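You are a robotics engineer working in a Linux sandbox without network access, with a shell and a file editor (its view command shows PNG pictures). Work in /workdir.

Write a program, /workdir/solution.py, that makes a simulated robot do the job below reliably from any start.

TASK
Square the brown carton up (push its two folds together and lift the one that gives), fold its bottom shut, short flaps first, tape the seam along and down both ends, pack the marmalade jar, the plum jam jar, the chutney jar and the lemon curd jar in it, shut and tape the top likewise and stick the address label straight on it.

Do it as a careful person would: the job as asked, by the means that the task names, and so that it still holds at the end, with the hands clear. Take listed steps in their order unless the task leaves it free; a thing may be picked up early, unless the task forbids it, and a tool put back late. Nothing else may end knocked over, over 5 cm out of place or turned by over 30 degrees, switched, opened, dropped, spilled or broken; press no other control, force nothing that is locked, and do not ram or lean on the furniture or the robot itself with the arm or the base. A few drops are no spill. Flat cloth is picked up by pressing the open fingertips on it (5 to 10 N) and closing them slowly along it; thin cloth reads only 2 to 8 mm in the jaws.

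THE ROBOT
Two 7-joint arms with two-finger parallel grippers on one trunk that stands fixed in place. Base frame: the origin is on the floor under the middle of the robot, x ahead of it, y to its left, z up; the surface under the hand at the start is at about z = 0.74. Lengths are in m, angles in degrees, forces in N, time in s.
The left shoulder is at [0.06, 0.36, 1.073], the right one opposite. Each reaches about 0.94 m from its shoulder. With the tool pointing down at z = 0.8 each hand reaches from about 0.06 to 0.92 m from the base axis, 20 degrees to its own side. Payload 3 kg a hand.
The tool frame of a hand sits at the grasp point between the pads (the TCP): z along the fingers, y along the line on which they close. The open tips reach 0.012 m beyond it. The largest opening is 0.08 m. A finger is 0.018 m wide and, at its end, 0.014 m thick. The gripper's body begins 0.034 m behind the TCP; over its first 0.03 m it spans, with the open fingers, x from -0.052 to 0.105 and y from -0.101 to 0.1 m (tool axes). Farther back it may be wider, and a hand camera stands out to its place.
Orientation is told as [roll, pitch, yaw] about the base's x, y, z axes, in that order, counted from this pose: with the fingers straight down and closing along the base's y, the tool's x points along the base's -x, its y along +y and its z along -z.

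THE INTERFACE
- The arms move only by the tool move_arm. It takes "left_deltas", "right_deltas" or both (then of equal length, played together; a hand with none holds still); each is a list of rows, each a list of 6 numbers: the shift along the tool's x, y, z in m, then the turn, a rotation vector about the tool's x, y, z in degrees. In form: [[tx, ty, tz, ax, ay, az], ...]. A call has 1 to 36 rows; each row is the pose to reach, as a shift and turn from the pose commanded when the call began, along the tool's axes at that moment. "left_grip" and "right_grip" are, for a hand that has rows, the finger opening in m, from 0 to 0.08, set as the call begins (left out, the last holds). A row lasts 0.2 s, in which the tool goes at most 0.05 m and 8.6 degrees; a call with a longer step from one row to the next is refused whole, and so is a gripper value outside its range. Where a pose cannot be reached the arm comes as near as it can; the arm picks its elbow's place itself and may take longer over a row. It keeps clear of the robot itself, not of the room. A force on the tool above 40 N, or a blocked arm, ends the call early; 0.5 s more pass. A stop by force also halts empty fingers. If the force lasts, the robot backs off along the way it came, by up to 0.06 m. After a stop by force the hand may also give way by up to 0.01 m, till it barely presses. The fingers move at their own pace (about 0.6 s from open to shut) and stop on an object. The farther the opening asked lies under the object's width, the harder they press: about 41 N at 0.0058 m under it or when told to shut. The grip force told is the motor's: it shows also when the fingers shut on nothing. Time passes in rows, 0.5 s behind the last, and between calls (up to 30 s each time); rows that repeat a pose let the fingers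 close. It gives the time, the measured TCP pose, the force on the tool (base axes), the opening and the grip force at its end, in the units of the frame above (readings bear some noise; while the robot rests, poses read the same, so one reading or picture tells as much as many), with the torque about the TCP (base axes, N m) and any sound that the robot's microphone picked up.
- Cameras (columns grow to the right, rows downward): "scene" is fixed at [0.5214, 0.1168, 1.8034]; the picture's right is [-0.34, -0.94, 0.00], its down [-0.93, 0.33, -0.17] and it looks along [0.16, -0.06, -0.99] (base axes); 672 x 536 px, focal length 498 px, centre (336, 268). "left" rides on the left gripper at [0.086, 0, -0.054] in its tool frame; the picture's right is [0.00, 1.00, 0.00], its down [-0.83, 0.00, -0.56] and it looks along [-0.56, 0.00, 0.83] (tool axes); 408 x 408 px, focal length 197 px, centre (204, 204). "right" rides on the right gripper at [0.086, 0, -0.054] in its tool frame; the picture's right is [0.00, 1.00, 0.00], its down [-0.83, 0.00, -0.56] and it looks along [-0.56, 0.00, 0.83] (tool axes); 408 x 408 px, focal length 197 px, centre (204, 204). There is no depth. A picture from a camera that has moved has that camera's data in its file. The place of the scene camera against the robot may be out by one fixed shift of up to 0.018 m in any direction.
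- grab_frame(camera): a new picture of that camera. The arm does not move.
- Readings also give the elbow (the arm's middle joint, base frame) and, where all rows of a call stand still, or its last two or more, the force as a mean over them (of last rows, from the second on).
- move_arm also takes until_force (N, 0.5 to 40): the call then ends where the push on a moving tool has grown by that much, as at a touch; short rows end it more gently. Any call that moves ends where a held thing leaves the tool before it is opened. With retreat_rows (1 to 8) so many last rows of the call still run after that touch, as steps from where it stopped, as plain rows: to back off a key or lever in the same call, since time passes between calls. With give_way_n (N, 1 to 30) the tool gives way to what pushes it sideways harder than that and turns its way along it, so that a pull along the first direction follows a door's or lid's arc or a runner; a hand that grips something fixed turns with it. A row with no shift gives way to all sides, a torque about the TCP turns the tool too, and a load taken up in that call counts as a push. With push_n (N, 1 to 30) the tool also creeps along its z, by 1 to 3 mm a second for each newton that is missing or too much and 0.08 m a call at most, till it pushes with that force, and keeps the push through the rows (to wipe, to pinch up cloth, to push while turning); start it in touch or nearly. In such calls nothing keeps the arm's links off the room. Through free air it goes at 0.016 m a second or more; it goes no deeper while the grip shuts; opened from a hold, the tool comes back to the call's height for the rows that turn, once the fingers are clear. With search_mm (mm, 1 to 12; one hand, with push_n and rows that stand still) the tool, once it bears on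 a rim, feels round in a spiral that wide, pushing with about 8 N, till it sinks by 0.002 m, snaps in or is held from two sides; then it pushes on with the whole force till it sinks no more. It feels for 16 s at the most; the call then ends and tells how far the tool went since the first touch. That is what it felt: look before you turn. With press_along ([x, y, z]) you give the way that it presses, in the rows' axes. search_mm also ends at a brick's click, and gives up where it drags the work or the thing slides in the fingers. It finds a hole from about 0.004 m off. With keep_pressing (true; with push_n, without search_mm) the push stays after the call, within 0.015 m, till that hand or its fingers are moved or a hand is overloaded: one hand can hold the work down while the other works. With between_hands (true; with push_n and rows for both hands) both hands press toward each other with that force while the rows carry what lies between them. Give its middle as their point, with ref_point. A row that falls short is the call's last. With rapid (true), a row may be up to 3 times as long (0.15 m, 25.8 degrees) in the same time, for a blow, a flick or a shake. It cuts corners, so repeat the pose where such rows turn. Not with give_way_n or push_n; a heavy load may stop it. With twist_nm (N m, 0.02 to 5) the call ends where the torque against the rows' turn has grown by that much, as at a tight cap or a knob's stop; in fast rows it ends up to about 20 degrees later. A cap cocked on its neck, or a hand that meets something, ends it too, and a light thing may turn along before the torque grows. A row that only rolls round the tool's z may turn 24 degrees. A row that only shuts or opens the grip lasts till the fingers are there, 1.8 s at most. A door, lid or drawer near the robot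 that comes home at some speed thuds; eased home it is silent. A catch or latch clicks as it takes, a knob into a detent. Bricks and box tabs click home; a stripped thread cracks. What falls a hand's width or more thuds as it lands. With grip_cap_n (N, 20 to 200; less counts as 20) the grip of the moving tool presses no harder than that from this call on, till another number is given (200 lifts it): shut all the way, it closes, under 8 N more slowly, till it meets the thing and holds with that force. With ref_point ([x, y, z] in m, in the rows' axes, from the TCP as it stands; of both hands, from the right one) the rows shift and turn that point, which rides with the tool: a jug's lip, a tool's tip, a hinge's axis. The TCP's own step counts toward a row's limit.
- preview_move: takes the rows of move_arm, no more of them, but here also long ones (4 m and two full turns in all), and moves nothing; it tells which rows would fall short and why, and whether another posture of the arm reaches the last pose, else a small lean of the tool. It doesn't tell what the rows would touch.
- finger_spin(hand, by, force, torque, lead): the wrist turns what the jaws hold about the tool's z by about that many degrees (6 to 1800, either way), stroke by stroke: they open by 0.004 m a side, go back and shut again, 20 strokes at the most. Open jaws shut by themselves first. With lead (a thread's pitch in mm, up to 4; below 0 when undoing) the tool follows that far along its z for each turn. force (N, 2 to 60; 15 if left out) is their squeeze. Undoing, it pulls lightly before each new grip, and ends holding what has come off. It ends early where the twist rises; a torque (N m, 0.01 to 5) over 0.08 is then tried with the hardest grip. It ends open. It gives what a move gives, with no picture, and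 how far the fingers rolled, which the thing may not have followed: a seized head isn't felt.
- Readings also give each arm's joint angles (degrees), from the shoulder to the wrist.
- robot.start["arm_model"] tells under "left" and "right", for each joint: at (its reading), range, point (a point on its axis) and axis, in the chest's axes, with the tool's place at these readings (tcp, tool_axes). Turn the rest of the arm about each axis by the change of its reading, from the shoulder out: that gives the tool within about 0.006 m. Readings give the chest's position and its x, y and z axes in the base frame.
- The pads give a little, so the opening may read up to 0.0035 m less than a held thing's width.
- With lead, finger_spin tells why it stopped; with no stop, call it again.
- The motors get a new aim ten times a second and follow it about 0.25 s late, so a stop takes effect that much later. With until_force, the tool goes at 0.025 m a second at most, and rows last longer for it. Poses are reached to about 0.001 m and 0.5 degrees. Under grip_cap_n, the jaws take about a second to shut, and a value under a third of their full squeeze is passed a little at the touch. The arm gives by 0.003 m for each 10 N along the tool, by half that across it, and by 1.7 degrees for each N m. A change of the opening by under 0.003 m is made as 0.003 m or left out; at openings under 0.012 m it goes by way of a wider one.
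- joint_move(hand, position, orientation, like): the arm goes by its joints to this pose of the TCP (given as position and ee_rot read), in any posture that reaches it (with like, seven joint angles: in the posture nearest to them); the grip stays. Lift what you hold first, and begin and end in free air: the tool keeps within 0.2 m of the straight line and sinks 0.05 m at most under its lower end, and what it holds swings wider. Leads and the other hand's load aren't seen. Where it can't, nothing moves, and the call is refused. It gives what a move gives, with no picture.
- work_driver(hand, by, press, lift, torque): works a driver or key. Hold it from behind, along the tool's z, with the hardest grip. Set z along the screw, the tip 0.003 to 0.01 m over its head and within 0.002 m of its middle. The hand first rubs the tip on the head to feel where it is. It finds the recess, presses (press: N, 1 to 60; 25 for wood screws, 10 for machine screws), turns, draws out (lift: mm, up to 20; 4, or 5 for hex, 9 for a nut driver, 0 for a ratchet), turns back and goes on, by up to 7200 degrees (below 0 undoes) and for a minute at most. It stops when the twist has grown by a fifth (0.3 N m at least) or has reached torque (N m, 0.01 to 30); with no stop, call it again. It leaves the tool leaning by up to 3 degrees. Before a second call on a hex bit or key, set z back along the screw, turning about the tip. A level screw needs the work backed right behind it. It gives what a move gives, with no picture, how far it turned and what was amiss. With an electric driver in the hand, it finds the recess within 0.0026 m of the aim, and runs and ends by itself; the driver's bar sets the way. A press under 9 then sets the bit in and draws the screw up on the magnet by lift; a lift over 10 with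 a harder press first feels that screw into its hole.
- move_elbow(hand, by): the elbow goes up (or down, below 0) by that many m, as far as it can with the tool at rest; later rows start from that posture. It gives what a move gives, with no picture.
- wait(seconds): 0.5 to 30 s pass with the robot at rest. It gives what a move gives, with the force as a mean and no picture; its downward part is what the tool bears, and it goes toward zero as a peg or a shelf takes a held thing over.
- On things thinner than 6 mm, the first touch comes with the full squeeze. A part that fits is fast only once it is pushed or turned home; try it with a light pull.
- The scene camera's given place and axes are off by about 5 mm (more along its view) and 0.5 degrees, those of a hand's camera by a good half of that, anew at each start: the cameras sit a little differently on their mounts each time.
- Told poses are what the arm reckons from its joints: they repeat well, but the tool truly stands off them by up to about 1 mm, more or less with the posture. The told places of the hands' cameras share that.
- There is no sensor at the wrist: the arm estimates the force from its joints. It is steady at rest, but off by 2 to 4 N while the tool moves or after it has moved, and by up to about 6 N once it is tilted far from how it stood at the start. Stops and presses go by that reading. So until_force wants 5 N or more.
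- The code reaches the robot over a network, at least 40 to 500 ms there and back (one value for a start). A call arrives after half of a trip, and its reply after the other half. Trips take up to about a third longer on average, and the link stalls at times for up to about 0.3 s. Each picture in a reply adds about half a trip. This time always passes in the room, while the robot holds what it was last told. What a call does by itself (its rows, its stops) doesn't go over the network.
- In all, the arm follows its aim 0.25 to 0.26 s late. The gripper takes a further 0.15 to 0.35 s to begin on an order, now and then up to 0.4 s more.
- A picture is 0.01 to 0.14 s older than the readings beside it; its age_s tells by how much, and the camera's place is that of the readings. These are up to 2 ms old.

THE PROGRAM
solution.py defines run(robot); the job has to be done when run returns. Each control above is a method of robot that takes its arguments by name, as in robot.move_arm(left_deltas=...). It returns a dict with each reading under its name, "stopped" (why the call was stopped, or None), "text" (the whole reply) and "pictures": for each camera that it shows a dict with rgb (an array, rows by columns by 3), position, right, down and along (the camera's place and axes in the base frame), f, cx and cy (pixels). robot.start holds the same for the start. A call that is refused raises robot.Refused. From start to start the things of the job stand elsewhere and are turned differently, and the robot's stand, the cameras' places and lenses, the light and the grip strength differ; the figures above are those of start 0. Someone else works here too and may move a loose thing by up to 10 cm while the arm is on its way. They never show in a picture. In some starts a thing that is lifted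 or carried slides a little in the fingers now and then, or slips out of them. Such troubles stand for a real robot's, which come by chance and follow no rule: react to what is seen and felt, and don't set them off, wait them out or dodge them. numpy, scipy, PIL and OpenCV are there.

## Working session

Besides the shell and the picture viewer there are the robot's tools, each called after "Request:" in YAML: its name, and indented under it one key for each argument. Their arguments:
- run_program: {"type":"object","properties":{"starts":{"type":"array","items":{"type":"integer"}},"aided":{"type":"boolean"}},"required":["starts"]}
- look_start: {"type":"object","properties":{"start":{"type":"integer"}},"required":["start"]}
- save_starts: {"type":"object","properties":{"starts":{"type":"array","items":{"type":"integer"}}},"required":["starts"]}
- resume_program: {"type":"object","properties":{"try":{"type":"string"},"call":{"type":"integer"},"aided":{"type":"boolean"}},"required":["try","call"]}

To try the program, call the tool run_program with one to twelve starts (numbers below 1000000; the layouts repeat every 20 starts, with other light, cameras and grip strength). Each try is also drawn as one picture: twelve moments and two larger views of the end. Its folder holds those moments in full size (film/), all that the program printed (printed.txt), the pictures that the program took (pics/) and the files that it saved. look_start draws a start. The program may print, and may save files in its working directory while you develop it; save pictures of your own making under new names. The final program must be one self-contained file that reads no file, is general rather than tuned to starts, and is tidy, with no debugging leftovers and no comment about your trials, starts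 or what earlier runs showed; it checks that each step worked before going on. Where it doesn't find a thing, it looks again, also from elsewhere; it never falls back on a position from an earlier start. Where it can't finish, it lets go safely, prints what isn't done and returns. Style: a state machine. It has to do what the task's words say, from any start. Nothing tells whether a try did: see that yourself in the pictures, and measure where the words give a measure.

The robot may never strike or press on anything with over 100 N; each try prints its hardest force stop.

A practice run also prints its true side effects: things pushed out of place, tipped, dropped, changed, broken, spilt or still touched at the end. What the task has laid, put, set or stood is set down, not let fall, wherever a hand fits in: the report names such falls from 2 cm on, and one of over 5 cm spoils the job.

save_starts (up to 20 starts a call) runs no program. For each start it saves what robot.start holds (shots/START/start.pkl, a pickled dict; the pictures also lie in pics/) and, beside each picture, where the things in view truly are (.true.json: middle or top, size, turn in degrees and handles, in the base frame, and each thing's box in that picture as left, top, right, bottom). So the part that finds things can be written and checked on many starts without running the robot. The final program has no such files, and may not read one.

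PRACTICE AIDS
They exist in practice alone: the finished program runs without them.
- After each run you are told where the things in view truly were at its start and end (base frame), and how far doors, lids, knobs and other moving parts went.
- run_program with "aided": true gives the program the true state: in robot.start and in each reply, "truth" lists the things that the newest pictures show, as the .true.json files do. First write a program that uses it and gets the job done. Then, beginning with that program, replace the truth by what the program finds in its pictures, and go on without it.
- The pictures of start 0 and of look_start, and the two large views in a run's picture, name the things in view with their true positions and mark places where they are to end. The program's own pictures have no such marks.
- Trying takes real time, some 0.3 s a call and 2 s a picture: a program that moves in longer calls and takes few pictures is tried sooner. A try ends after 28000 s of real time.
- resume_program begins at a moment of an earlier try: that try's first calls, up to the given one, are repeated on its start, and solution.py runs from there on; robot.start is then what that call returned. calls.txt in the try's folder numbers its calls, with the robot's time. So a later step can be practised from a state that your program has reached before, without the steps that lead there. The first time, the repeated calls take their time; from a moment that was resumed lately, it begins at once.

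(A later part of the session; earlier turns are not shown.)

```bash
cd /workdir; cat src/f_poses.py src/g_room.py
```

```text
# ---------------------------------------------------------------- where the hands go
# Functions for both hands give the left and the right hand's pose.

FRONT_TIP, BACK_PAD = (.009, 0, .012), (-.009, 0, .005)
GUN_HEIGHT, GUN_HANDLE, GUN_ROLLER = .769, vec(-.048, -.0165, 0), vec(.142, -.05, 0)
USUAL_DROOP = 25
STRADDLE = .06
SLOTS = [(.041, -.033), (.041, .033), (-.041, -.033), (-.041, .033)]


def end_views(place, height):
    """Both cameras looking down at the carton from beyond its ends."""
    place = replace(place, yaw=np.clip(place.yaw, -130, -70))
    return [(place.at(side * .12, z=height), down(place.yaw + 90 + 90 * side)) for side in SIDES]


def beside_folds(carton, inward, left_height, right_height):
    """Shut fingers at the two folds of the flat or barely opened carton."""
    place, half = carton.place, (LENGTH + WIDTH * cosd(carton.skew)) / 2 - inward
    right_height += WIDTH * max(0, sind(carton.skew) - sind(8))
    return [tip_at(place.at(-half, z=TABLE + left_height), leaning(place.u, 5, place.u), FRONT_TIP),
            tip_at(place.at(half, z=TABLE + right_height), leaning(place.u, 4, place.u), BACK_PAD)]


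def on_folds(place, skew, tilt, squeeze):
    """Shut fingers on the two folds of the lying carton, whose left fold is lifted by a tilt."""
    u, opened = place.u, min(1, skew / 60)
    base = LENGTH * (u * cosd(tilt) - UP * sind(tilt))
    span = base + WIDTH * (u * cosd(skew - tilt) + UP * sind(skew - tilt))
    left, along = place.at(-span @ u / 2, z=TABLE + .0045 - base[2]), unit(span)
    return [tip_at(left + along * (squeeze / 2 - .002 * opened) - UP * .001,
                   leaning(u, max(5, skew - tilt - 27), u), FRONT_TIP),
            tip_at(left + span - along * (squeeze / 2 - .003 * opened),
                   leaning(u, max(4, math.degrees(math.asin(along[2]))), u), BACK_PAD)]


def tipping(carton, goal, angle):
    """The left hand pinching the upper flap of the lying carton and tipping it up by an angle."""
    share, bend = min(angle / 70, 1), np.interp(angle, [0, 28], [12, 0])
    place = carton.place.toward(goal, share)
    far, height = WALL + (CARD if carton.sealed else FLAP), WIDTH * sind(carton.skew) + .005
    lift = np.interp(angle, [0, 30, 70, 90], [.006, .02, .02, .003])
    pivot = place.at(WIDTH / 2 * cosd(carton.skew) - .05, far - (far + height / 2) * share, TABLE + lift)
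    pinch = -place.w * (far + WALL + .06 * cosd(bend)) + UP * (height + .06 * sind(bend))
    ahead, aside, _ = carton.place.at(0, -.11) - SHOULDER['left']
    pointing = heading(place.yaw + 90 - np.clip(carton.place.yaw + 70 - math.degrees(math.atan2(aside, ahead)), 5, 40))
    return (pivot + turn(place.u, -angle) @ pinch,
            turn(place.u, -max(angle, 28)) @ tool_axes(pointing, np.cross(UP, pointing)))


def before_tipping(carton):
    """The left hand just short of the upper flap of the lying carton."""
    pinch = tipping(carton, carton.place, 0)
    return moved(pinch, -.055 * unit(pinch[1][:, 2] * (1, 1, 0)) + UP * .01)


def tumbling(place, angle, gap, lift=0.):
    """Shut fingertips on both end walls of the bottom-up carton, rolling it away by an angle."""
    u, half_height, half_width = place.u, WALL + FLAP / 2, WIDTH / 2 + CARD / 2
    middle = place.at(z=TABLE + half_height * cosd(angle) + half_width * sind(angle) + lift)
    spot = middle + turn(u, -angle) @ (UP * (half_height - .02) - place.w * (half_width - .02))
    return [tip_at(spot + side * u * (END + gap), turn(u, 65 - angle) @ tool_axes(-side * u, UP), (0, 0, .012))
            for side in SIDES]


def behind_flap(hinge, outward, angle, face, radius, thickness):
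    """The middle of a fingertip that holds a flap at an angle; the finger's face leans out by face."""
    def along(a):
        return UP * cosd(a) - outward * sind(a)
    if angle < -face:
        return hinge + FLAP * along(angle) - (FLAP - radius) * along(-face) + thickness * along(-face - 90)
    return hinge + radius * along(angle) + thickness * along(angle - 90)


def short_opening(angle):
    """The hands are shut under a short flap that hangs outward, where room is scarce, and open after that."""
    return OPEN if angle > -25 else 0


def folding_short(carton, angle, gap=0.):
    """The inner finger of each hand behind a short flap."""
    lean = np.interp(angle, [-40, 30, 130, 165], [13, 20, 20, 13])
    radius = np.interp(angle, [0, 90, 120, 165], [.058, .042, .04, .028])
    poses = []
    for side in SIDES:
        outward = side * carton.place.u
        point = behind_flap(carton.top + outward * .104 - UP * .004, outward, angle, lean - 11, radius, .009)
        finger = (0, side * (.007 + short_opening(angle) / 2), .005)
        poses.append(tip_at(point + outward * gap, leaning(-outward, lean, -carton.place.w), finger))
    return poses


def folding_long(carton, angle, gap=0., right_shift=0.):
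    """Shut fingers behind the long flaps, the left hand at the near one."""
    lean, radius = np.interp(angle, [-40, 30], [30, 42]), np.interp(angle, [0, 90], [.058, .048])
    poses = []
    for side, shift in zip(SIDES, (0, right_shift)):
        outward = side * carton.place.w
        point = behind_flap(carton.place.at(shift, side * WIDTH / 2, carton.rim), outward, angle, lean, radius, .011)
        poses.append(tip_at(point + outward * gap, leaning(-outward, lean, outward), (0, 0, .004)))
    return poses


def spreading(carton, long, angle):
    """Shut fingers inside the long or the short flaps, holding them at an angle."""
    across, half, drop, lean = (carton.place.w, .074, 0, 22) if long else (carton.place.u, .104, .004, 15)
    return [tip_at(carton.top - UP * drop + outward * (half - .06 * sind(angle) - .012 * cosd(angle))
                   + UP * (.06 * cosd(angle) - .012 * sind(angle)), leaning(-outward, lean, outward), (0, 0, .004))
            for outward in (-across, across)]


def holding_short(carton, height):
    """The open right hand with one finger on each short flap."""
    return carton.place.at(0, .046, carton.rim + height), leaning(-carton.place.w, 17, carton.place.w)


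def straddling(carton, height, w=0.):
    """The left hand at the left end with one finger on each long flap."""
    return tip_at(carton.place.at(-.078, w, carton.rim + .002 + height),
                  leaning(carton.place.u, 28, -carton.place.u), FRONT_TIP)


def straddling_near(carton, angle):
    """The straddling hand with its near finger behind the near flap."""
    return straddling(carton, .045 * cosd(angle) + .002 * sind(angle),
                      (STRADDLE - WIDTH) / 2 + .045 * sind(angle) - .002 * cosd(angle))


def gripping_gun(handle, gun_axes, droop):
    """The right hand on the gun, whose nose has sunk about the pads by a droop."""
    return handle, gun_axes @ turn(vec(0, 1, 0), -droop) @ DOWNWARD


def gun_at_rest(place):
    return gripping_gun(place.at(*GUN_HANDLE[:2], GUN_HEIGHT), turn(UP, place.yaw), 0)


def taping(carton, u, z, pitch, droop):
    """The gun upright over the seam, with its roller's axis at u and z from the middle of the top."""
    nose = -carton.place.u * cosd(pitch) - UP * sind(pitch)
    axes = tool_axes(carton.place.w, nose)
    return gripping_gun(carton.place.at(u, 0, carton.rim + z) + axes @ (GUN_HANDLE - GUN_ROLLER), axes, droop)


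def pinching(point, yaw, pitch=50):
    """Fingers pointing along a heading and downward, closing on something level."""
    return point, leaning(heading(yaw), pitch, heading(yaw + 90))


def label_spot(carton):
    return carton.place.shifted(w=.03)


def lowering_label(carton, height):
    """The left hand at a height over the top, with the hanging label's far end over its place."""
    back = np.interp(height, [.03, .05, .07, .084], [.102, .095, .084, .073])
    return pinching(label_spot(carton).at(.055 - back, z=carton.rim + .002 + height), carton.place.yaw)


def dabbing(carton, u, w, height):
    """The shut right hand at a height over a point of the label."""
    return label_spot(carton).at(u, w, carton.rim + .0155 + height), leaning(-carton.place.u, 10, carton.place.u)


# ---------------------------------------------------------------- room to work in

HAND_HULL = np.array([(0, y, .012) for y in (-.02, .02)]
                     + [(x, y, z) for x in (-.02, .02) for y in np.linspace(-.1, .1, 9) for z in (-.036, -.11)]
                     + [(-.052, 0, -.045), (.075, 0, -.05), (.108, 0, -.05), (.108, 0, -.08)]
                     + [(x, y, -.21) for x in (-.05, .05) for y in (-.05, .05)])


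@dataclass(frozen=True)
class Block:
    """Something to keep clear of: a box with rounded corners, which may slope away along its u."""
    place: Place
    half_u: float
    half_w: float
    top: float
    rounding: float = .02
    slope: float = 0.

    def distance(self, points):
        u, w, z = np.moveaxis((points - self.place.at()) @ turn(UP, self.place.yaw), -1, 0)
        beyond = abs(u - self.slope * z) - self.half_u, abs(w) - self.half_w
        return np.maximum(np.hypot(*np.maximum(np.add(beyond, self.rounding), 0)) - self.rounding, z + TABLE - self.top)


def outline(carton):
    """Points round the room that the carton takes up on the table."""
    place, steps = carton.place, np.linspace(-1, 1, 17)
    if not carton.standing:
        half_u, half_w = (LENGTH + WIDTH * cosd(carton.skew)) / 2, WALL + FLAP
        return np.array([place.at(u * half_u, w * half_w) for u in steps for w in steps if 1 in (abs(u), abs(w))])
    points = [place.at(u, w) for u, w in circle(.15)]
    if carton.sealed and not carton.tape:
        spread, z = .065, carton.rim - .04
        points += [place.at(side * (LENGTH / 2 + spread), step * WIDTH / 2, z) for side in SIDES for step in steps]
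        points += [place.at(step * LENGTH / 2, side * (WIDTH / 2 + spread), z) for side in SIDES for step in steps]
    return np.array(points)


# What the hands do at each of the carton's sites, as pairs of poses, and where that is easiest.

def at_flat_site(carton):
    return [beside_folds(carton, -.008, .003, .009)]


def at_lying_site(carton):
    folds = [] if carton.sealed else [on_folds(carton.place, 120, 28, 0), on_folds(carton.place, 56, 1, -.04)]
    rolled = [tumbling(carton.place, 90, .02)] if carton.sealed else []
    return folds + rolled + [(before_tipping(carton), None)]


def at_bench(carton):
    flaps = -70 if carton.sealed else 0
    return ([fold(carton, angle, .025) for fold in (folding_short, folding_long) for angle in (flaps, 30)]
            + [(tipping(carton, carton.place, angle), None) for angle in (75, 90)]
            + [spreading(carton, long, -130) for long in (True, False) if carton.sealed] + at_tape_site(carton))


def at_tape_site(carton):
    return [(straddling(carton, 0), taping(carton, -.02, .014, 55, USUAL_DROOP)), ((carton.top, down()), None)]


def at_tumble_site(carton):
    return [tumbling(carton.place, 0, .02)]


def at_label_site(carton):
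    return [(lowering_label(carton, .03), dabbing(carton, .04, 0, 0))]


EASIEST = {at_flat_site: Place(.5, -.22, -100), at_lying_site: Place(.51, -.22, -113), at_bench: Place(.47, -.22, -119),
           at_tape_site: Place(.47, -.22, -114), at_tumble_site: Place(.48, -.22, -104),
           at_label_site: Place(.47, -.22, -114)}


@dataclass
class Room:
    """What stands round the carton."""
    edge: float
    leaflet: Place
    tray: Place
    label: Place
    gun: Place
    jars: dict

    @property
    def feeder(self):
        return Block(self.label.shifted(.015), .072, .06, LABEL_HEIGHT)

    @property
    def blocks(self):
        return [Block(self.leaflet.shifted(.1), .1, .215, 1.005, slope=.75), Block(self.tray, .09, .09, .752), self.feeder,
                Block(self.gun.shifted(.038, .009), .054, .054, .797, .054), Block(self.gun.shifted(.09, -.04), .066, .024, .797),
                Block(self.gun.shifted(-.085, -.017), .07, .02, .781),
                *(Block(jar, .024, .024, JAR_TOP, .024) for jar in self.jars.values())]

    def strain(self, carton, work, shifts=np.zeros((1, 3))):
        """How awkward some work is with the carton at its place, for each shift of it."""
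        poses = [(hand, pose) for pair in work(carton) for hand, pose in zip(HANDS, pair) if pose is not None]
        hulls = np.vstack([outline(carton)] + [point + HAND_HULL @ axes.T for _, (point, axes) in poses])
        clearance = np.min([block.distance(hulls + shifts[:, None]).min(1) for block in self.blocks], 0)
        reaches = np.array([np.linalg.norm(wrist_from_shoulder(hand, pose) + shifts, axis=1) for hand, pose in poses])
        cramped = vec(*(LEAST_REACH[hand] for hand, _ in poses))[:, None] - reaches
        x, y, _ = (carton.place.at() + shifts).T
        easiest = EASIEST[work]
        faults = ((.015 - clearance) / .004, (reaches.max(0) - .76) / .01, cramped.max(0) / .01,
                  (self.edge + .085 - x) / .01)
        return (sum(np.maximum(fault, 0) ** 2 for fault in faults)
                + ((x - easiest.x) / .04) ** 2 + ((y - easiest.y) / .07) ** 2 + ((carton.place.yaw - easiest.yaw) / 7) ** 2)

    def site(self, carton, work):
        """The place where a carton suits some work best."""
        easiest, found = EASIEST[work], []
        shifts = grid(np.arange(-.08, .2, .01), np.arange(-.14, .18, .01)).reshape(-1, 3)
        for yaw in easiest.yaw + np.arange(-32, 21, 4):
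            strains = self.strain(replace(carton, place=replace(easiest, yaw=yaw)), work, shifts)
            found.append((strains.min(), Place(*(easiest.at() + shifts[np.argmin(strains)])[:2], yaw)))
        return min(found, key=lambda pair: pair[0])[1]

    def better_site(self, carton, work):
        """The best place for some work, if it is worth shoving the carton there."""
        site = self.site(carton, work)
        return site if self.strain(carton, work) > self.strain(replace(carton, place=site), work) + 3 else None
```

```bash
cd /workdir; sed -n 1,300p src/h_job.py
```

```text
# ---------------------------------------------------------------- the job

STATIONS = [(vec(.38, .2, 1.2), vec(.38, -.32, 1.2)), (vec(.55, .2, 1.15), vec(.55, -.32, 1.15)),
            (vec(.33, .1, 1.1), vec(.33, -.42, 1.1))]
STAGES = ('square the carton up', 'fold and tape its bottom', 'pack the jars', 'shut and tape its top', 'stick the label on')
MOST_TRIES = 9


class Job:
    """A state machine. Each state is a method that returns the next one's name.

    A state that moves the carton leaves guesses of how it may now lie or stand. The state 'inspect' looks,
    finds which came true and chooses from that what to do next, so a step that failed is done again.
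    """

    def __init__(self, robot):
        self.robot = robot
        self.arms = Arms(robot)
        self.first_view = robot.start['pictures']['right'], self.arms.pose('right')
        self.cameras = {}
        self.room = self.carton = self.goal = None
        self.guesses = []
        self.history = []
        self.stage = 0
        self.loads = {}
        self.has_label = False
        self.droop = USUAL_DROOP
        self.gun_home = None
        self.free_slots = list(SLOTS)

    def run(self):
        state = 'survey'
        while state != 'done':
            self.history.append((state, self.stage))
            if state != 'inspect' and self.tries(state) > MOST_TRIES or self.tries('recover') > MOST_TRIES:
                return self.give_up()
            try:
                state = getattr(self, state)()
            except (Setback, self.robot.Refused) as trouble:
                print(f'{state}: {trouble}')
                state = 'recover'
        print('The carton is packed, taped and labelled.')

    def tries(self, state):
        return self.history.count((state, self.stage))

    def expect(self, **changes):
        """Notes what the carton should come to; it may also stay as it is."""
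        self.guesses = [replace(self.carton, **changes), self.carton]

    # ------------------------------------------------------------ looking

    def look(self, hand):
        shot, tool = self.robot.grab_frame(camera=hand)['pictures'][hand], self.arms.pose(hand)
        if hand not in self.cameras:
            self.cameras[hand] = calibration(shot, tool)
        return Picture(shot, tool, self.arms.gap(hand), *self.cameras[hand])

    def overview(self, hand):
        """A picture of one side of the table, from another place after each setback."""
        station = STATIONS[self.tries('recover') % len(STATIONS)][HANDS.index(hand)]
        self.arms.travel(**{hand: (station, down())}, grips=(OPEN, OPEN))
        return self.look(hand)

    def home_in(self, hand, name, place, hover, find):
        """Hovers over a thing till it shows where it is expected, and gives that place."""
        for _ in range(4):
            self.arms.travel(**{hand: hover(place)}, grips=(OPEN, OPEN))
            seen = find(self.look(hand), place) or find(self.overview(hand), place)
            if not seen:
                break
            if seen.distance(place) < .012:
                return seen
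            place = seen
        raise Setback(f'the {name} is not to be found')

    def survey(self):
        left, right = (self.overview(hand) for hand in HANDS)
        flat = max((locate([right], Carton(Place()).shape, Place(x, -.22, -90), .11, 180) for x in (.42, .64)),
                   key=lambda found: found[1])
        gun = locate([right], GUN, Place(.55, -.52), .25, 60)
        tray = locate([left], TRAY, Place(.5, .15), .25, 45)
        label = locate([left], LABEL, Place(.68, .12), .22, 45)
        for name, (_, quality), least in (('carton', flat, .09), ('tape gun', gun, .25), ('tray', tray, .2), ('label', label, .18)):
            if quality < least:
                raise Setback(f'the {name} is not to be seen')
        edge = table_edge([left, right])
        leaflet, quality = locate([right, Picture(*self.first_view, OPEN, *self.cameras['right'])],
                                  LEAFLET, Place(.75, -.22), .2, 25)
        self.room = Room(edge, leaflet if quality > .2 else Place(edge + .44, flat[0].y), tray[0], label[0], gun[0], {})
        jars = find_jars([left], tray[0], .2, len(LID_TINT), [self.room.feeder])
        self.room.jars = name_jars(left, [place for place, _ in jars], list(LID_TINT))
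        self.guesses = [Carton(flat[0])]
        return 'inspect'

    def find_carton(self, hands):
        """Looks at the carton from beyond its ends and takes the guess that came true. Gives the pictures."""
        height = max(guess.rim + .19 if guess.standing else TABLE + .33 for guess in self.guesses)
        views = dict(zip(HANDS, end_views(self.guesses[0].place, height + .04 * (self.tries('recover') % 2))))
        views = {hand: views[hand] for hand in hands}
        for hand in views:
            if self.arms.winding(hand) > 90:
                self.arms.park(hand)
        self.arms.travel(**views, grips=(OPEN, OPEN))
        pictures = {hand: self.look(hand) for hand in views}
        for reach, swing in ((.03, 20), (.15, 60)):
            carton, quality = recognise(list(pictures.values()), self.guesses, reach, swing)
            if quality > .08:
                self.carton, self.guesses = carton, [carton]
                return pictures
        raise Setback('the carton is not to be seen')

    def inspect(self):
        """Sees how the carton is, and so what is to be done next."""
        pictures = self.find_carton([hand for hand in HANDS if hand not in self.loads])
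        if not self.carton.standing:
            return self.next_while_lying()
        if self.carton.sealed and self.free_slots:
            return self.next_while_packing(list(pictures.values()))
        return self.next_while_shutting(pictures) if self.stage < 4 else self.next_while_labelling(pictures)

    def at_site(self, work, state):
        """The state, or first a shove to a place that suits it better."""
        shoves = [done for done, _ in self.history[-6:] if done == 'shove']
        self.goal = self.room.better_site(self.carton, work) if len(shoves) < 3 else None
        return 'shove' if self.goal else state

    def next_while_lying(self):
        if self.carton.skew > 15:
            return 'stand' if self.carton.skew > 45 else 'square'
        at_best = replace(self.carton, place=self.room.site(self.carton, at_flat_site))
        if self.room.strain(at_best, at_flat_site) > 12 and not self.gun_home:
            return 'make_room'
        return self.at_site(at_flat_site, 'square')

    def next_while_packing(self, pictures):
        carton, self.stage = self.carton, 2
        if max(carton.flaps[:2]) > -45:
            return 'spread_long'
        if max(carton.flaps[2:]) > -45:
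            return 'spread_short'
        self.free_slots = [slot for slot in SLOTS if locate(pictures, JAR, carton.place.shifted(*slot), .01, 0)[1] < .1]
        return 'pack' if self.free_slots else 'inspect'

    def next_while_shutting(self, pictures):
        carton = self.carton
        long, short = carton.flaps[:2], carton.flaps[2:]
        self.stage = max(self.stage, 3 if carton.sealed else 1)
        if carton.tape:
            doubted = pictures if self.tries('lay_tape') < 5 else {}
            bare = [side for hand, side in zip(HANDS, SIDES)
                    if side not in carton.tape or hand in doubted and not taped(pictures[hand], carton, side)]
            if bare:
                self.carton = replace(carton, tape=tuple(side for side in SIDES if side not in bare))
                return self.at_site(at_tape_site, 'hold_down') if 1 in bare else 'turn_round'
        elif min(long) > (70 if carton.sealed else 33):
            return 'hold_down'
        if self.loads:
            return 'return_gun'
        if carton.tape:
            if self.gun_home and self.tries('tidy_gun') < 2:
                return 'tidy_gun'
            return self.next_while_labelling(pictures) if carton.sealed else self.at_site(at_tumble_site, 'tumble')
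        if max(long) < 15 and np.mean(short) < (48 if carton.sealed else 80) and self.tries('fold_short') < 3:
            return 'fold_short'
        return 'shut_top' if carton.sealed else 'fold_long'

    def next_while_labelling(self, pictures):
        self.stage = 4
        spot = label_spot(self.carton)
        place, quality = locate(list(pictures.values()), label_shape(self.carton.rim + .002), spot, .03, 25)
        if quality < .2:
            return self.at_site(at_label_site, 'take_label')
        if abs(place.yaw - spot.yaw) > 5:
            print('The label is not straight.')
        self.arms.park(*HANDS)
        return 'done'

    # ------------------------------------------------------------ turning the carton

    def shove(self, half_turn=False):
        """Slides the carton to the goal with an open hand on it. Circling lets it turn with the hand."""
        arms, start, goal = self.arms, self.carton.place, self.goal
        swing = 1.04 * (goal.yaw + 180 * half_turn - start.yaw)
        laps = max(2, round(abs(swing) / 25))
        top = .014 + (self.carton.rim if self.carton.standing else TABLE + 2 * CARD + WIDTH * sind(self.carton.skew))
        beyond = max(overreach('left', (end.at(z=top), down())) for end in (start, goal))
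        far = beyond > (.05 if not self.carton.standing else 0) and not (self.loads or half_turn)
        hand, other, yaw = ('right', 'left', 60) if far else ('left', 'right', -90)
        off_middle = 0 if far or self.carton.standing else -beyond

        def pose(share, z):
            radius = .014 * min(1, 1.5 * laps * share, 1.5 * laps * (1 - share))
            return (start.toward(goal, share).at(off_middle, z=z) + radius * heading(360 * laps * share),
                    down(yaw + swing * (share - .5)))
        self.expect(place=goal, tape=tuple(-side if half_turn else side for side in self.carton.tape))
        arms.travel(**{hand: pose(0, top + .12), other: None if self.loads else PARKED[other]}, grips=(OPEN, OPEN))
        arms.go(hand, pose(0, top + .02))
        arms.go(hand, pose(0, top + .005), step=.006)
        arms.touch(hand, -UP, .015, step=.002)
        arms.press(hand, 12)
        arms.press(hand, 12, *(pose(share, arms.aim[hand][0][2]) for share in np.linspace(0, 1, 9 * laps + 1)[1:]))
        arms.let_up(hand, .08)
        return 'inspect'

    def turn_round(self):
        self.goal = self.room.site(self.carton, at_tape_site)
        return self.shove(half_turn=True)

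    def square(self):
        """Pushes the folds together, lifting the right one, and folds the tube over so that it stays open."""
        arms, carton = self.arms, self.carton
        place = carton.place
        arms.travel(*beside_folds(carton, -.008, .15, .15), (0, 0))
        seen = fit_carton([self.look(hand) for hand in HANDS], carton, .12, 30)
        if seen.place.distance(place) > .01 or abs(seen.place.yaw - place.yaw) > 4:
            self.guesses = [seen, carton]
            return 'inspect'
        goal = self.room.site(replace(carton, skew=60), at_lying_site)
        self.expect(place=goal, skew=60)
        arms.both(beside_folds(carton, -.008, .025, .03))
        arms.both(beside_folds(carton, -.008, .003, .009), step=.008)
        arms.both(beside_folds(carton, .005, .003, .009), beside_folds(carton, .005, .006, .028),
                  beside_folds(carton, .009, .006, .028), step=.004)
        opening = [on_folds(place.toward(goal, np.interp(skew, [50, 120], [0, 1])), skew,
                            np.interp(skew, [8, 25, 60, 76, 120], [1, 2, 4, 8, 28]),
                            np.interp(skew, [8, 20, 40, 80], [.018, .012, .008, .004]))
                   for skew in (*range(10, 20, 2), *range(20, 35, 3), *range(36, 121, 4)) if skew > carton.skew + 3]
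        easing = [on_folds(goal, skew, np.interp(skew, [55, 76, 120], [1, 6, 28]), 0) for skew in range(116, 54, -4)]
        arms.both(*opening, *easing, step=.02, twist=6)
        loose = [moved(pose, side * goal.u * .02) for side, pose in zip(SIDES, easing[-1])]
        arms.both(raised(loose, .02), [above(loose[0], .24), above(loose[1], .14)])
        return 'inspect'

    def stand(self):
        """Tips the lying carton up by its upper flap, so that its open end points up."""
        arms, carton = self.arms, self.carton
        goal = self.room.site(replace(carton, standing=True), at_bench)
        self.expect(place=goal, standing=True)
        arms.travel(above(before_tipping(carton), .14), PARKED['right'], (OPEN, OPEN))
        with suppress(OutOfReach):
            arms.go('left', before_tipping(carton))
        arms.go('left', tipping(carton, goal, 0), step=.02)
        if not .001 < arms.grip('left', 0, rows=5) < .01:
            raise Setback('the flap is not between the fingers')
        arms.go('left', *(tipping(carton, goal, angle) for angle in np.linspace(0, 90, 19)[1:]))
        arms.grip('left', .04)
        arms.go('left', backed(arms.aim['left'], .1))
        arms.park('left')
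        return 'inspect'

    def tumble(self):
        """Rolls the taped carton onto its side between the fingertips."""
        arms, start = self.arms, self.carton.place
        lying = Carton(start, sealed=True, skew=90)
        goal = self.room.site(lying, at_lying_site)
        self.guesses = [replace(lying, place=goal), self.carton]
        arms.travel(*[(start.at(side * .22, z=self.carton.rim + .14), down(start.yaw + 90)) for side in SIDES], (0, 0))
        arms.both(tumbling(start, 0, .05, .06), tumbling(start, 0, .015))
        arms.both(tumbling(start, 0, -.004), step=.005)
        arms.both(*(tumbling(start.toward(goal, angle / 90), angle, -.004, .01) for angle in range(0, 91, 10)), step=.02)
        arms.both(tumbling(goal, 90, -.004), tumbling(goal, 90, .015), step=.005)
        arms.both(tumbling(goal, 90, .04, .14))
        arms.park(*HANDS)
        return 'inspect'

    # ------------------------------------------------------------ flaps

    def fold(self, poses, start, end, opening=lambda angle: 0):
        """Brings both hands down outside two flaps, folds them in and lets them go."""
        outside = poses(self.carton, start, .025)
        self.arms.travel(*raised(outside, .12), [opening(start)] * 2)
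        self.arms.both(outside)
        for grip, angles in groupby(sweep(start, end), opening):
            self.arms.both(*(poses(self.carton, angle) for angle in angles), grip=grip, step=.015)
        self.arms.both(*(poses(self.carton, angle) for angle in sweep(end, 30, 20)), step=.025)
        self.arms.both(raised(poses(self.carton, 30), .11))
        return 'inspect'

    def fold_short(self):
        """Folds the short flaps in as far as there is room, since they spring back."""
        end, rest = (120, 54) if self.carton.sealed else (168, 98)
        self.expect(skew=90, flaps=(*self.carton.flaps[:2], rest, rest))
        return self.fold(folding_short, min(self.carton.flaps[2:]), end, short_opening)

    def fold_long(self):
        self.expect(flaps=(47, 47, 98, 98))
        return self.fold(folding_long, min(self.carton.flaps[:2]), 92)

    def spread(self, long):
        """Bends two flaps outward, out of the way of the hand with a jar."""
        arms, flaps = self.arms, self.carton.flaps
        self.expect(flaps=(-69, -69, *flaps[2:]) if long else (*flaps[:2], -69, -69))
        start = max(0, *(flaps[:2] if long else flaps[2:])) + 8
        arms.travel(*raised(spreading(self.carton, long, start), .08), (0, 0))
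        arms.both(*(spreading(self.carton, long, angle) for angle in sweep(start, -100)), step=.015)
        arms.both(*(spreading(self.carton, long, angle) for angle in sweep(-110, -130)), step=.005, until_force=12)
        arms.both(spreading(self.carton, long, -100), raised(spreading(self.carton, long, -80), .12), step=.025)
```

```bash
cd /workdir; sed -n 300,560p src/h_job.py; cat mk.py spy.py x.py x0.py dev.py ed.py an.py
```

```text
        arms.both(spreading(self.carton, long, -100), raised(spreading(self.carton, long, -80), .12), step=.025)
        return 'inspect'

    def spread_long(self):
        return self.spread(True)

    def spread_short(self):
        return self.spread(False)

    def shut_top(self):
        """Folds the top's long flaps over the short ones, and ends with the left hand holding both down."""
        arms, carton = self.arms, self.carton
        near, far = carton.flaps[:2]

        def poses(angle, gap=0.):
            return folding_long(carton, angle, gap, .045)
        self.carton = replace(carton, flaps=(24, 24, 90, 90))
        self.guesses = [self.carton, carton]
        arms.travel(above(poses(near, .02)[0], .12), holding_short(carton, .12), (0, OPEN))
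        if near < 15:
            arms.both((poses(near, .02)[0], holding_short(carton, .07)))
            arms.go('right', holding_short(carton, -.017), step=.015)
        else:
            arms.go('left', poses(near, .02)[0])
        arms.go('left', *(poses(angle)[0] for angle in sweep(near, 45)), step=.02)
        arms.go('right', holding_short(carton, .1), step=.025)
        arms.go('right', above(poses(far, .02)[1], .09), poses(far, .02)[1], grip=0)
        arms.go('right', *(poses(angle)[1] for angle in sweep(far, 45)), step=.02)
        arms.both(*(poses(angle) for angle in sweep(52, 88)), step=.015)
        arms.press('right', 12)
        arms.go('left', poses(60)[0], poses(30)[0], above(poses(15)[0], .05), step=.025)
        arms.go('left', above(straddling_near(carton, 10), .06), straddling_near(carton, 10), grip=STRADDLE)
        arms.go('left', *(straddling_near(carton, angle) for angle in sweep(20, 86)), step=.015)
        arms.press('left', 18, keep_pressing=True)
        arms.let_up('right', .03)
        arms.go('right', moved(arms.aim['right'], .12 * (UP + carton.place.u)))
        return 'take_gun'

    def hold_down(self):
        """Presses both long flaps shut with the left hand and keeps them so."""
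        arms, carton = self.arms, self.carton
        arms.travel(straddling(carton, .12), None if self.loads else PARKED['right'], (.07, None))
        arms.go('left', straddling(carton, .065))
        arms.go('left', straddling(carton, .025), step=.012)
        arms.go('left', straddling(carton, .002), step=.006, grip=.05)
        arms.press('left', 18, keep_pressing=True)
        return 'lay_tape' if self.loads else 'take_gun'

    # ------------------------------------------------------------ tape

    def take_gun(self):
        """Lifts the gun in a light grip, so that it droops till its handle rests against the hand."""
        arms = self.arms

        def find(picture, near):
            found = (locate([picture], GUN, near, reach, swing) for reach, swing in ((.03, 12), (.3, 180)))
            return next((place for place, quality in found if quality > .25), None)
        place = self.home_in('right', 'tape gun', self.room.gun, lambda gun: above(gun_at_rest(gun), .14), find)
        self.room.gun, self.gun_home = place, self.gun_home or place
        arms.go('right', above(gun_at_rest(place), .03), grip=.06)
        arms.go('right', gun_at_rest(place), step=.015)
        if not .017 < arms.grip('right', 0, rows=6, grip_cap_n=20) < .028:
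            raise Setback('the handle is not between the fingers')
        self.droop = USUAL_DROOP
        self.loads['right'] = gun_at_rest(self.gun_home)
        arms.go('right', *[above(gun_at_rest(place), .11)] * 3, step=.02)
        arms.go('right', above(gun_at_rest(place), .3), grip=0, grip_cap_n=200)
        return 'lay_tape'

    def held_carton(self):
        """The carton as the left camera sees it from close by, while that hand holds it shut."""
        shut, picture = replace(self.carton, flaps=(90, 90, 90, 90)), self.look('left')
        score, place = candidates([picture], shut.shape, shut.place, .024, 6, .0015, BROAD)[0]
        if score < .26 * agreement([picture], shut.shape, place)[1]:
            raise Setback('the carton is not under the left hand')
        return replace(self.carton, place=place) if place.distance(shut.place) > .005 else self.carton

    def lay_tape(self):
        """Rolls tape from just left of the seam's middle to the right end, and down that end."""
        arms = self.arms
        carton = self.carton = self.held_carton()

        def roller(u, z, pitch):
            return taping(carton, u, z, pitch, self.droop)
        arms.go('right', roller(.25, .1, 55), roller(.1, .07, 55))
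        self.centre_gun()
        arms.go('right', roller(-.02, .028, 55), step=.007)
        if not arms.touch('right', -UP, .028):
            raise Setback('the roller does not meet the top')
        self.expect(flaps=(90, 90, 90, 90), tape=tuple({*carton.tape, 1}))
        z = (arms.aim['right'][0] - roller(0, 0, 55)[0])[2] - .004
        arms.go('right', roller(-.02, z, 55), roller(-.02, z, 55), roller(.097, z, 55), step=.008)
        arms.go('right', roller(.105, .03, 50), roller(.136, .02, 25), roller(.136, -.002, 12), step=.012, twist=6)
        if not arms.touch('right', -carton.place.u, .034):
            raise Setback('the roller does not meet the end wall')
        u = (arms.aim['right'][0] - roller(0, 0, 12)[0]) @ carton.place.u - .005
        arms.go('right', roller(u, -.002, 12), roller(u, -.002, 12), roller(u, -.05, 12), step=.005)
        arms.go('right', roller(.14, -.05, 12), roller(.22, -.02, 35), roller(.28, .06, 55), step=.025, twist=6)
        arms.let_up('left', .08)
        return 'inspect'

    def centre_gun(self):
        """Brings the roller over the seam. The left camera sees from its tape how far the gun has drooped."""
        place = self.carton.place
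        for _ in range(6):
            self.arms.go('right', taping(self.carton, -.02, .04, 55, self.droop))
            face = [place.at(-.032, 0, self.carton.rim + z) for z in np.arange(.034, .06, .002)]
            offset, clearness = band(self.look('left'), 'tape', face, place.w, TAPE_WIDTH)
            if clearness > .5 and abs(offset) < .004:
                return
            error = math.degrees(offset / (GUN_ROLLER - GUN_HANDLE)[0]) if clearness > .5 else 11
            self.droop = (self.droop - error + 8) % 52 - 8
        raise Setback('the gun does not come over the seam')

    def tidy_gun(self):
        """Brings a gun that has slipped out of the hand back to its place."""
        self.take_gun()
        return 'return_gun'

    def make_room(self):
        """Sets the gun a little aside for a while, because the flat carton is hemmed in."""
        self.take_gun()
        self.room.gun = replace(self.gun_home, y=self.gun_home.y - .05)
        self.loads['right'] = gun_at_rest(self.room.gun)
        self.put_back('right')
        return 'inspect'

    def return_gun(self):
        self.put_back('right')
        self.room.gun, self.gun_home = self.gun_home, None
        return 'inspect'

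    def put_back(self, hand):
        """Sets what a hand holds down where it was taken from."""
        arms, pose = self.arms, self.loads[hand]
        arms.travel(**{hand: above(pose, .27)})
        arms.go(hand, above(pose, .11))
        arms.go(hand, above(pose, .01), step=.012)
        arms.touch(hand, -UP, .013, step=.002)
        arms.grip(hand, .06)
        del self.loads[hand]
        arms.go(hand, above(pose, .2))
        arms.park(hand)

    # ------------------------------------------------------------ jars

    def pack(self):
        """Takes the next jar by its lid and lowers it into a free slot till the hand meets the rim."""
        arms, carton, jars = self.arms, self.carton, self.room.jars
        if not jars:
            raise Setback('a jar is missing from the carton')
        name, axes = next(iter(jars)), down(carton.place.yaw + 90)
        taboo = [self.room.feeder, Block(carton.place, LENGTH / 2, WIDTH / 2, 1)]

        def find(picture, near):
            found = find_jars([picture], near, .02, 1, taboo)
            if found[0][1] < .25:
                others = [Block(place, .02, .02, 1) for other, place in jars.items() if other != name]
                found = find_jars([picture], near, .25, 1, taboo + others)
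            return found[0][0] if found[0][1] > .25 else None
        arms.travel((jars[name].at(z=1), axes), PARKED['right'])
        jars[name] = self.home_in('left', name + ' jar', jars[name], lambda jar: (jar.at(z=.91), axes), find)
        pick = jars[name].at(z=JAR_TOP - .003), axes
        arms.go('left', above(pick, .035), grip=.068)
        arms.go('left', pick, step=.015)
        if not .041 < arms.grip('left', 0) < .052:
            raise Setback('the jar is not between the fingers')
        self.loads['left'] = pick
        slot = carton.place.at(*self.free_slots[0], carton.rim), axes
        arms.go('left', above(pick, .05), above(pick, .16), step=.03)
        arms.go('left', above(slot, .115), above(slot, .02))
        arms.go('left', above(slot, -.026), step=.012)
        arms.touch('left', -UP, .01, step=.002)
        arms.grip('left', .056)
        del self.loads['left'], jars[name]
        arms.go('left', above(slot, .12))
        return 'inspect'

    # ------------------------------------------------------------ label

    def take_label(self):
        """Pinches the label's free end and peels it off the feeder."""
        arms = self.arms

        def find(picture, near):
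            place, quality = locate([picture], LABEL, near, .12, 30)
            return place if quality > .27 else None
        arms.park(*HANDS)
        label = self.room.label = self.home_in('left', 'label', self.room.label,
                                               lambda place: (place.at(-.03, z=.98), down(place.yaw)), find)
        pinch = backed(pinching(label.at(.023 - LABEL_LENGTH / 2, z=LABEL_HEIGHT), label.yaw), .012)
        arms.go('left', above(backed(pinch, .06), .1), backed(pinch, .04), grip=.04)
        arms.go('left', pinch, above(pinch, .014), step=.012)
        self.has_label = True
        arms.grip('left', 0)
        arms.go('left', above(backed(pinch, .03), .032), step=.008)
        arms.go('left', above(backed(pinch, .06), .088), pinching(label.at(-.1, z=1.03), label.yaw, 20), step=.02)
        if arms.gap('left') == 0 and find(self.look('left'), label):
            self.has_label = False
            raise Setback('the label is still on the feeder')
        return 'stick_label'

    def stick_label(self):
        """Lays the label from its far end on, which the right hand pins while the left one lets go."""
        self.find_carton(['right'])
        arms, carton = self.arms, self.carton
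        u = carton.place.u
        arms.travel(lowering_label(carton, .18), dabbing(carton, .13, 0, .1), (None, 0))
        arms.go('left', lowering_label(carton, .12))
        self.has_label = False
        arms.go('left', lowering_label(carton, .088), step=.015)
        arms.go('left', *(lowering_label(carton, height) for height in (.07, .05, .03)), step=.006)
        self.dab(.04, 0)
        arms.grip('left', .012, rows=3)
        arms.go('left', moved(arms.aim['left'], UP * .008 - u * .02), moved(arms.aim['left'], UP * .03 - u * .05), step=.006)
        arms.go('left', moved(arms.aim['left'], UP * .12 - u * .08))
        for spot in ((0, 0), (-.04, -.018), (-.04, .018)):
            arms.go('right', above(arms.aim['right'], .015))
            self.dab(*spot)
        arms.go('right', above(arms.aim['right'], .1))
        return 'inspect'

    def dab(self, u, w):
        self.arms.go('right', dabbing(self.carton, u, w, .015), step=.03)
        if not self.arms.touch('right', -UP, .025):
            raise Setback('the fingers do not meet the top')

    # ------------------------------------------------------------ trouble

    def recover(self):
        """Frees the hands, so that a fresh look can tell how to go on."""
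        arms = self.arms
        arms.accept(*HANDS)
        self.loads = {hand: pose for hand, pose in self.loads.items() if arms.grip(hand, 0) > .012}
        for hand in reversed(HANDS):
            with suppress(OutOfReach):
                if hand not in self.loads and not (hand == 'left' and self.has_label):
                    arms.grip(hand, min(OPEN, arms.gap(hand) + .012), rows=2)
                    arms.go(hand, backed(arms.aim[hand], .03), step=.01)
            with suppress(OutOfReach):
                arms.go(hand, above(arms.aim[hand], max(.02, 1.06 - arms.aim[hand][0][2])), step=.03)
        for hand in list(self.loads):
            self.put_back(hand)
        arms.park(*HANDS)
        return 'stick_label' if self.has_label else 'inspect' if self.guesses else 'survey'

    def give_up(self):
        with suppress(Setback, self.robot.Refused):
            self.recover()
            if self.has_label:
                self.arms.go('left', pinching(self.room.label.at(-.1, z=LABEL_HEIGHT + .09), self.room.label.yaw))
                self.arms.grip('left', OPEN)
                self.arms.park('left')
        print('Not done:', ', '.join(STAGES[self.stage:]))


def run(robot):
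    Job(robot).run()
import sys
from dev import *
solution('def run(robot): _drive(robot%s)\n'%(''.join(','+a for a in sys.argv[1:])))


# ==== development harness (not part of the program)
import pickle as _pk, traceback as _tb, time as _time
def _true(T):
    """what the truth list says of the carton"""
    o={}
    for k in('bottom','top'):
        P=[T.get('brown carton %s %s flap'%(s,k)) for s in('front','back','left','right')]
        for a,b in((0,1),(2,3)):
            if P[a] and P[b] and 'pivot' in P[a]:
                o.setdefault(k+'_c',np.round((np.array(P[a]['pivot'])+P[b]['pivot'])/2,4).tolist())
        for p in P[:2]:
            if p and 'axis' in p: o['yaw']=round(wrap(math.degrees(math.atan2(p['axis'][1],p['axis'][0]))+90,180)-90,1)
        o[k]=[p and round(p['now']) for p in P]
    for n,s in(('left wall',0),('right wall',0),('back wall',1)):
        if 'brown carton '+n in T: v=T['brown carton '+n]['now']; o['skew']=round(180-v if s else v)
    return o
class _Spy:
    def __init__(s,r,n=0):
        s.r=r; s.start=r.start; s.Refused=r.Refused; s.log=[]; s.last=r.start; s.T={}; s.tag=''; s.n=n; s.out=open('trace.txt','w',buffering=1)
    def say(s,*a): print(*a,file=s.out)
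    def __getattr__(s,k):
        f=getattr(s.r,k)
        def g(**a):
            try: x=f(**a)
            except s.r.Refused as e: s.say('  REFUSED',k,e); raise
            s.n+=1
            if k!='preview_move' and k!='grab_frame':
                s.last=x; s.T={}
                hs=[h for h in('left','right') if h+'_deltas' in a or a.get('hand')==h]
                s.say('   %d t%.1f %s'%(s.n,x['t'],k[0]),*['%s %s F%s g%.4f q%s'%(h[0].upper(),np.round(x[h+'_position'],3).tolist(),x[h+'_ft_force'],x[h+'_finger_gap'],[round(q) for q in x[h+'_joint angles']]) for h in hs],
                      *[l for l in x['text'].split('\n') if 'heard' in l or 'out of reach' in l],('STOP '+x['stopped'][:200]) if x['stopped'] else '')
            if k=='grab_frame':
                T={t['name']:t for t in x.get('truth') or []}; s.T.update(T); h=a['camera']
                s.log.append(dict(cam=h,t=s.last['t'],truth=T,tag=s.tag,n=s.n,shot=dict(x['pictures'][h]),reading={q:v for q,v in s.last.items() if q.startswith(('left_','right_'))},
                                  guesses=[(g.place.x,g.place.y,g.place.yaw,g.standing,g.sealed,g.skew,g.flaps,g.tape) for g in s.job.guesses]))
                _pk.dump(s.log[-1],open('shot_%03d.pkl'%s.n,'wb'))
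            return x
        return g
def _plain(v):
    if isinstance(v,Carton): return ('Carton',[_plain(getattr(v,k)) for k in('place','standing','sealed','skew','flaps','tape')])
    if isinstance(v,Place): return ('Place',[v.x,v.y,v.yaw])
    if isinstance(v,Room): return ('Room',[_plain(getattr(v,k)) for k in('edge','leaflet','tray','label','gun','jars')])
    if isinstance(v,dict): return ('dict',{k:_plain(x) for k,x in v.items()})
    if isinstance(v,list): return ('list',[_plain(x) for x in v])
    return ('raw',v)
def _rich(p):
    k,v=p
    if k=='Place': return Place(*v)
    if k in('Carton','Room'): return globals()[k](*map(_rich,v))
    if k=='dict': return {a:_rich(x) for a,x in v.items()}
    return [_rich(x) for x in v] if k=='list' else v
def _show(c): return '(%.4f %.4f %.1f) %s%s skew %.0f flaps %s'%(c.place.x,c.place.y,c.place.yaw,'standing' if c.standing else 'lying',' sealed' if c.sealed else '',c.skew,np.round(c.flaps).astype(int).tolist()+['T']*bool(c.tape)+list(c.tape))
class _Halt(Exception): pass
def _drive(robot,resume=None,until=None,setbacks=3,first=None):
    snap=resume and _pk.load(open('/workdir/runs/%s/state_%03d.pkl'%resume,'rb'))
    spy=_Spy(robot,resume[1] if resume else 0)
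    if snap: spy.start=dict(snap['reading'],pictures={'right':None}); spy.last=snap['reading']
    job=spy.job=Job(spy)
    if snap:
        vars(job).update(_rich(snap['job'])); job.arms.aim=snap['aim']; job.history.pop()
        first=[first or snap['state']]; real=job.survey
        job.survey=lambda:first.pop() if first else real()
    G=globals()
    def logged(name,show):
        f=G[name]
        def g(*a,**k):
            t=_time.time(); r=f(*a,**k); spy.say('  .',name,show(r,*a),'%.1fs'%(_time.time()-t)); return r
        G[name]=g
    logged('recognise',lambda r,*a:'%s q%.3f\n       true %s'%(_show(r[0]),r[1],_true(spy.T)))
    logged('locate',lambda r,*a:'(%.4f %.4f %.1f) q%.2f'%(r[0].x,r[0].y,r[0].yaw,r[1]))
    logged('band',lambda r,*a:np.round(r,4)); logged('taped',lambda r,*a:(a[2],r))
    depth=[0]; _hc=job.held_carton
    def hc(): r=_hc(); spy.say('  . held',_show(r),_true(spy.T).get('top_c')); return r
    job.held_carton=hc
    def watch(name):
        f=getattr(job,name)
        def g(*a,**kw):
            if not depth[0]:
                spy.tag=name; spy.say('== %s call %d t%.0f'%(name,spy.n,spy.last['t']))
                _pk.dump(dict(state=name,aim=job.arms.aim,reading={k:v for k,v in job.arms.reading.items() if k not in('pictures','truth')},
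                              job=_plain({k:v for k,v in vars(job).items() if k not in('robot','arms','first_view') and not callable(v)})),open('state_%03d.pkl'%spy.n,'wb'))
                if until and until(name,job) or name=='recover' and sum(h[0]=='recover' for h in job.history)>setbacks: raise _Halt(name)
            depth[0]+=1
            try: return f(*a,**kw)
            except Setback as e: spy.say('  SETBACK',e); raise
            finally: depth[0]-=1
        setattr(job,name,g)
    for name in 'survey inspect shove turn_round square stand tumble fold_short fold_long spread_long spread_short shut_top hold_down take_gun lay_tape tidy_gun make_room return_gun pack take_label stick_label recover'.split():
        if not(snap and name=='survey'): watch(name)
    try: job.run()
    except _Halt as e: print('halted at',e,'call',spy.n)
    except Exception: spy.say(_tb.format_exc()); print(_tb.format_exc()[-600:])
    print(' '.join(h[0] for h in job.history if h[0]!='inspect'))
"""experiment: x.py 'run_start' call  < body (has job, arms, spy)"""
import sys
from dev import *
body=''.join('        '+l for l in sys.stdin)
solution('''
def run(robot):
    def experiment(job):
        arms=job.arms; spy=job.robot; say=spy.say
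%s
        raise _Halt('experiment')
    state=_pk.load(open('/workdir/runs/%s/state_%03d.pkl','rb'))['state']
    Job.experiment=experiment
    _drive(robot,resume=(%r,%d),first='experiment')
'''%(body,sys.argv[1],int(sys.argv[2]),sys.argv[1],int(sys.argv[2])))
"""experiment from a fresh start, after the survey: x0.py < body"""
import sys
from dev import *
body=''.join('        '+l for l in sys.stdin)
solution('''
def run(robot):
    def experiment(job):
        arms=job.arms; spy=job.robot; say=spy.say
%s
        raise _Halt('experiment')
    Job.experiment=experiment
    real=Job.survey
    def survey(job): real(job); return 'experiment'
    Job.survey=survey
    _drive(robot)
'''%body)
import glob,pickle,json,sys,numpy as np,cv2
from PIL import Image
def build():
    src=''.join(open(f).read() for f in sorted(glob.glob('/workdir/src/*.py'))); open('/workdir/job.py','w').write(src)
build()
sys.path.insert(0,'/workdir')
from job import *
CAM=vec(.086,0,-.054); CAX=np.array([[0,1,0],[-.8268,0,-.5625],[-.5625,0,.8268]])
def shot(name):
    d=json.load(open(name+'.json')); d['rgb']=np.array(Image.open(name+'.png').convert('RGB')); return d
def toolof(s):
    R=np.array([s['right'],s['down'],s['along']]).T@CAX; return vec(*s['position'])-R@CAM,R
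def things(n):
    T={}
    for f in sorted(glob.glob('/workdir/shots/%d/pics/*.true.json'%n)):
        for t in json.load(open(f))['things']: T[t['name']]=t
    return T
def pic(name,gap=.08,cal=None,gains=None):
    s=shot(name); c=shot(cal) if cal else s; m=mount_error(c)
    if gains is None:
        p=Picture(c,toolof(c),.08,m,1); X,Y=np.meshgrid(np.arange(.56,.75,.01),np.arange(-.6,.5,.01)); P=np.stack([X,Y,0*X+TABLE],-1)
        gains=WOOD/np.median(p.sample(p.rgb,P)[p.sample(p.clear,P)>.9],0)
    return Picture(s,toolof(s),gap,m,gains)
def sheet(ims,n=4,out='/workdir/v/a.png'):
    ims=[np.uint8(np.clip(i if i.ndim==3 else np.dstack([i*255]*3),0,255)) for i in ims]
    while len(ims)%n: ims.append(0*ims[0])
    Image.fromarray(np.vstack([np.hstack(ims[i:i+n]) for i in range(0,len(ims),n)])).save(out)
def solution(tail):
    open('/workdir/solution.py','w').write(open('/workdir/job.py').read()+open('/workdir/spy.py').read()+tail)
def records(d):
    L=pickle.load(open(d+'/log.pkl','rb')); fs=[f[:-5] for f in sorted(glob.glob(d+'/pics/*.json'),key=lambda f:int(f.split('/')[-1].split('_')[0])) if not f.split('/')[-1].startswith('000') and not f.endswith('.true.json')]
    for e,f in zip(L,fs): e['file']=f
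    return L
def rec(d,n): return pickle.load(open('/workdir/runs/%s/shot_%03d.pkl'%(d,n),'rb'))
def cams(d):
    for f in sorted(glob.glob('/workdir/runs/%s/state_*.pkl'%d))[::-1]:
        return {h:v[1] for h,v in pickle.load(open(f,'rb'))['job'][1]['cameras'][1].items()}
def P(d,n):
    e=rec(d,n); h=e['cam']; r=e['reading']
    tool=vec(*r[h+'_position']),Rotation.from_euler('xyz',r[h+'_ee_rot'],degrees=True).as_matrix()@DOWNWARD
    return Picture(e['shot'],tool,r[h+'_finger_gap'],*cams(d)[h])
def G(d,n): return [Carton(Place(*g[:3]),*g[3:]) for g in rec(d,n)['guesses']]
def draw(p,c,scale=1):
    im=cv2.resize(np.uint8(np.clip(p.rgb,0,255)),None,fx=scale,fy=scale,interpolation=cv2.INTER_CUBIC).copy()
    if c is None: return im
    sh,pl=(c.shape,c.place) if isinstance(c,Carton) else c
    ax,o=turn(UP,pl.yaw),pl.at(z=0); m=sh.seen_from((p.eye-o)@ax); x,y=p.project(o+m[:,:3]@ax.T)
    for a,b in zip(x,y):
        if abs(a)<999 and abs(b)<999: cv2.circle(im,(int((a+.5)*scale),int((b+.5)*scale)),1,(0,0,255),-1)
    return im
def shots(d):
    import os
    return sorted(int(f[5:8]) for f in os.listdir('/workdir/runs/'+d) if f.startswith('shot_'))
def raw(d,n): return rec(d,n)['shot']['rgb']
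import glob
def rep(old,new,count=1):
    hits=[f for f in sorted(glob.glob('/workdir/src/*.py')) if old in open(f).read()]
    assert len(hits)==1,(hits,old)
    s=open(hits[0]).read(); assert count==0 or s.count(old)==count,(s.count(old),old)
    open(hits[0],'w').write(s.replace(old,new))
"""anomalies in the traces of some runs"""
import sys,glob,re,math
for d in sorted(sum([glob.glob('/workdir/runs/%s*'%a) for a in sys.argv[1:]],[]),key=lambda d:(d.split('/')[-1][:3],int(d.split('start')[1]))):
    try: L=open(d+'/trace.txt').read().split('\n')
    except: continue
    out=[]; st=''; call=0; locs=[]; qs=[]; gaps=[]
    for i,l in enumerate(L):
        m=re.match(r'== (\w+) call (\d+)',l)
        if m: st,call=m[1],int(m[2]); locs=[]
        if 'SETBACK' in l or 'REFUSED' in l or 'Error' in l: out.append('%s@%d %s'%(st,call,re.sub(r' \(the readings.*|; the commanded.*','',l.strip())[8:110]))
        if 'thud' in l or 'crack' in l: out.append('%s@%d %s'%(st,call,re.search('heard.{0,25}',l)[0]))
        m=re.match(r'  \. locate \((\S+) (\S+) (\S+)\) q(\S+)',l)
        if m and st in('take_gun','tidy_gun','make_room','pack','take_label'):
            locs.append(l.split('locate')[1].strip())
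            if len(locs)==2: out.append('%s@%d relook %s'%(st,call,locs))
        m=re.match(r'  \. recognise \((\S+) (\S+) (\S+)\).* q(\S+)',l)
        if m:
            qs.append(float(m[4])); t=L[i+1]
            y=re.search(r"'yaw': (\S+?),",t); c=re.search(r"_c': \[(\S+), (\S+), (\S+)\]",t)
            if y and c and 'standing' in l and float(m[4])>.08:
                e=math.hypot(float(c[1])-float(m[1]),float(c[2])-float(m[2])); a=(float(y[1])-float(m[3])+90)%180-90
                if e>.006 or abs(a)>2.5: out.append('%s@%d fit off %.3f %.1f'%(st,call,e,a))
        if 'taped' in l and 'False' in l: out.append('%s@%d %s'%(st,call,l.strip()))
    print(d.split('/')[-1],'minq %.2f'%min(qs or [0]),*out,sep='\n   ' if out else ' ')
```

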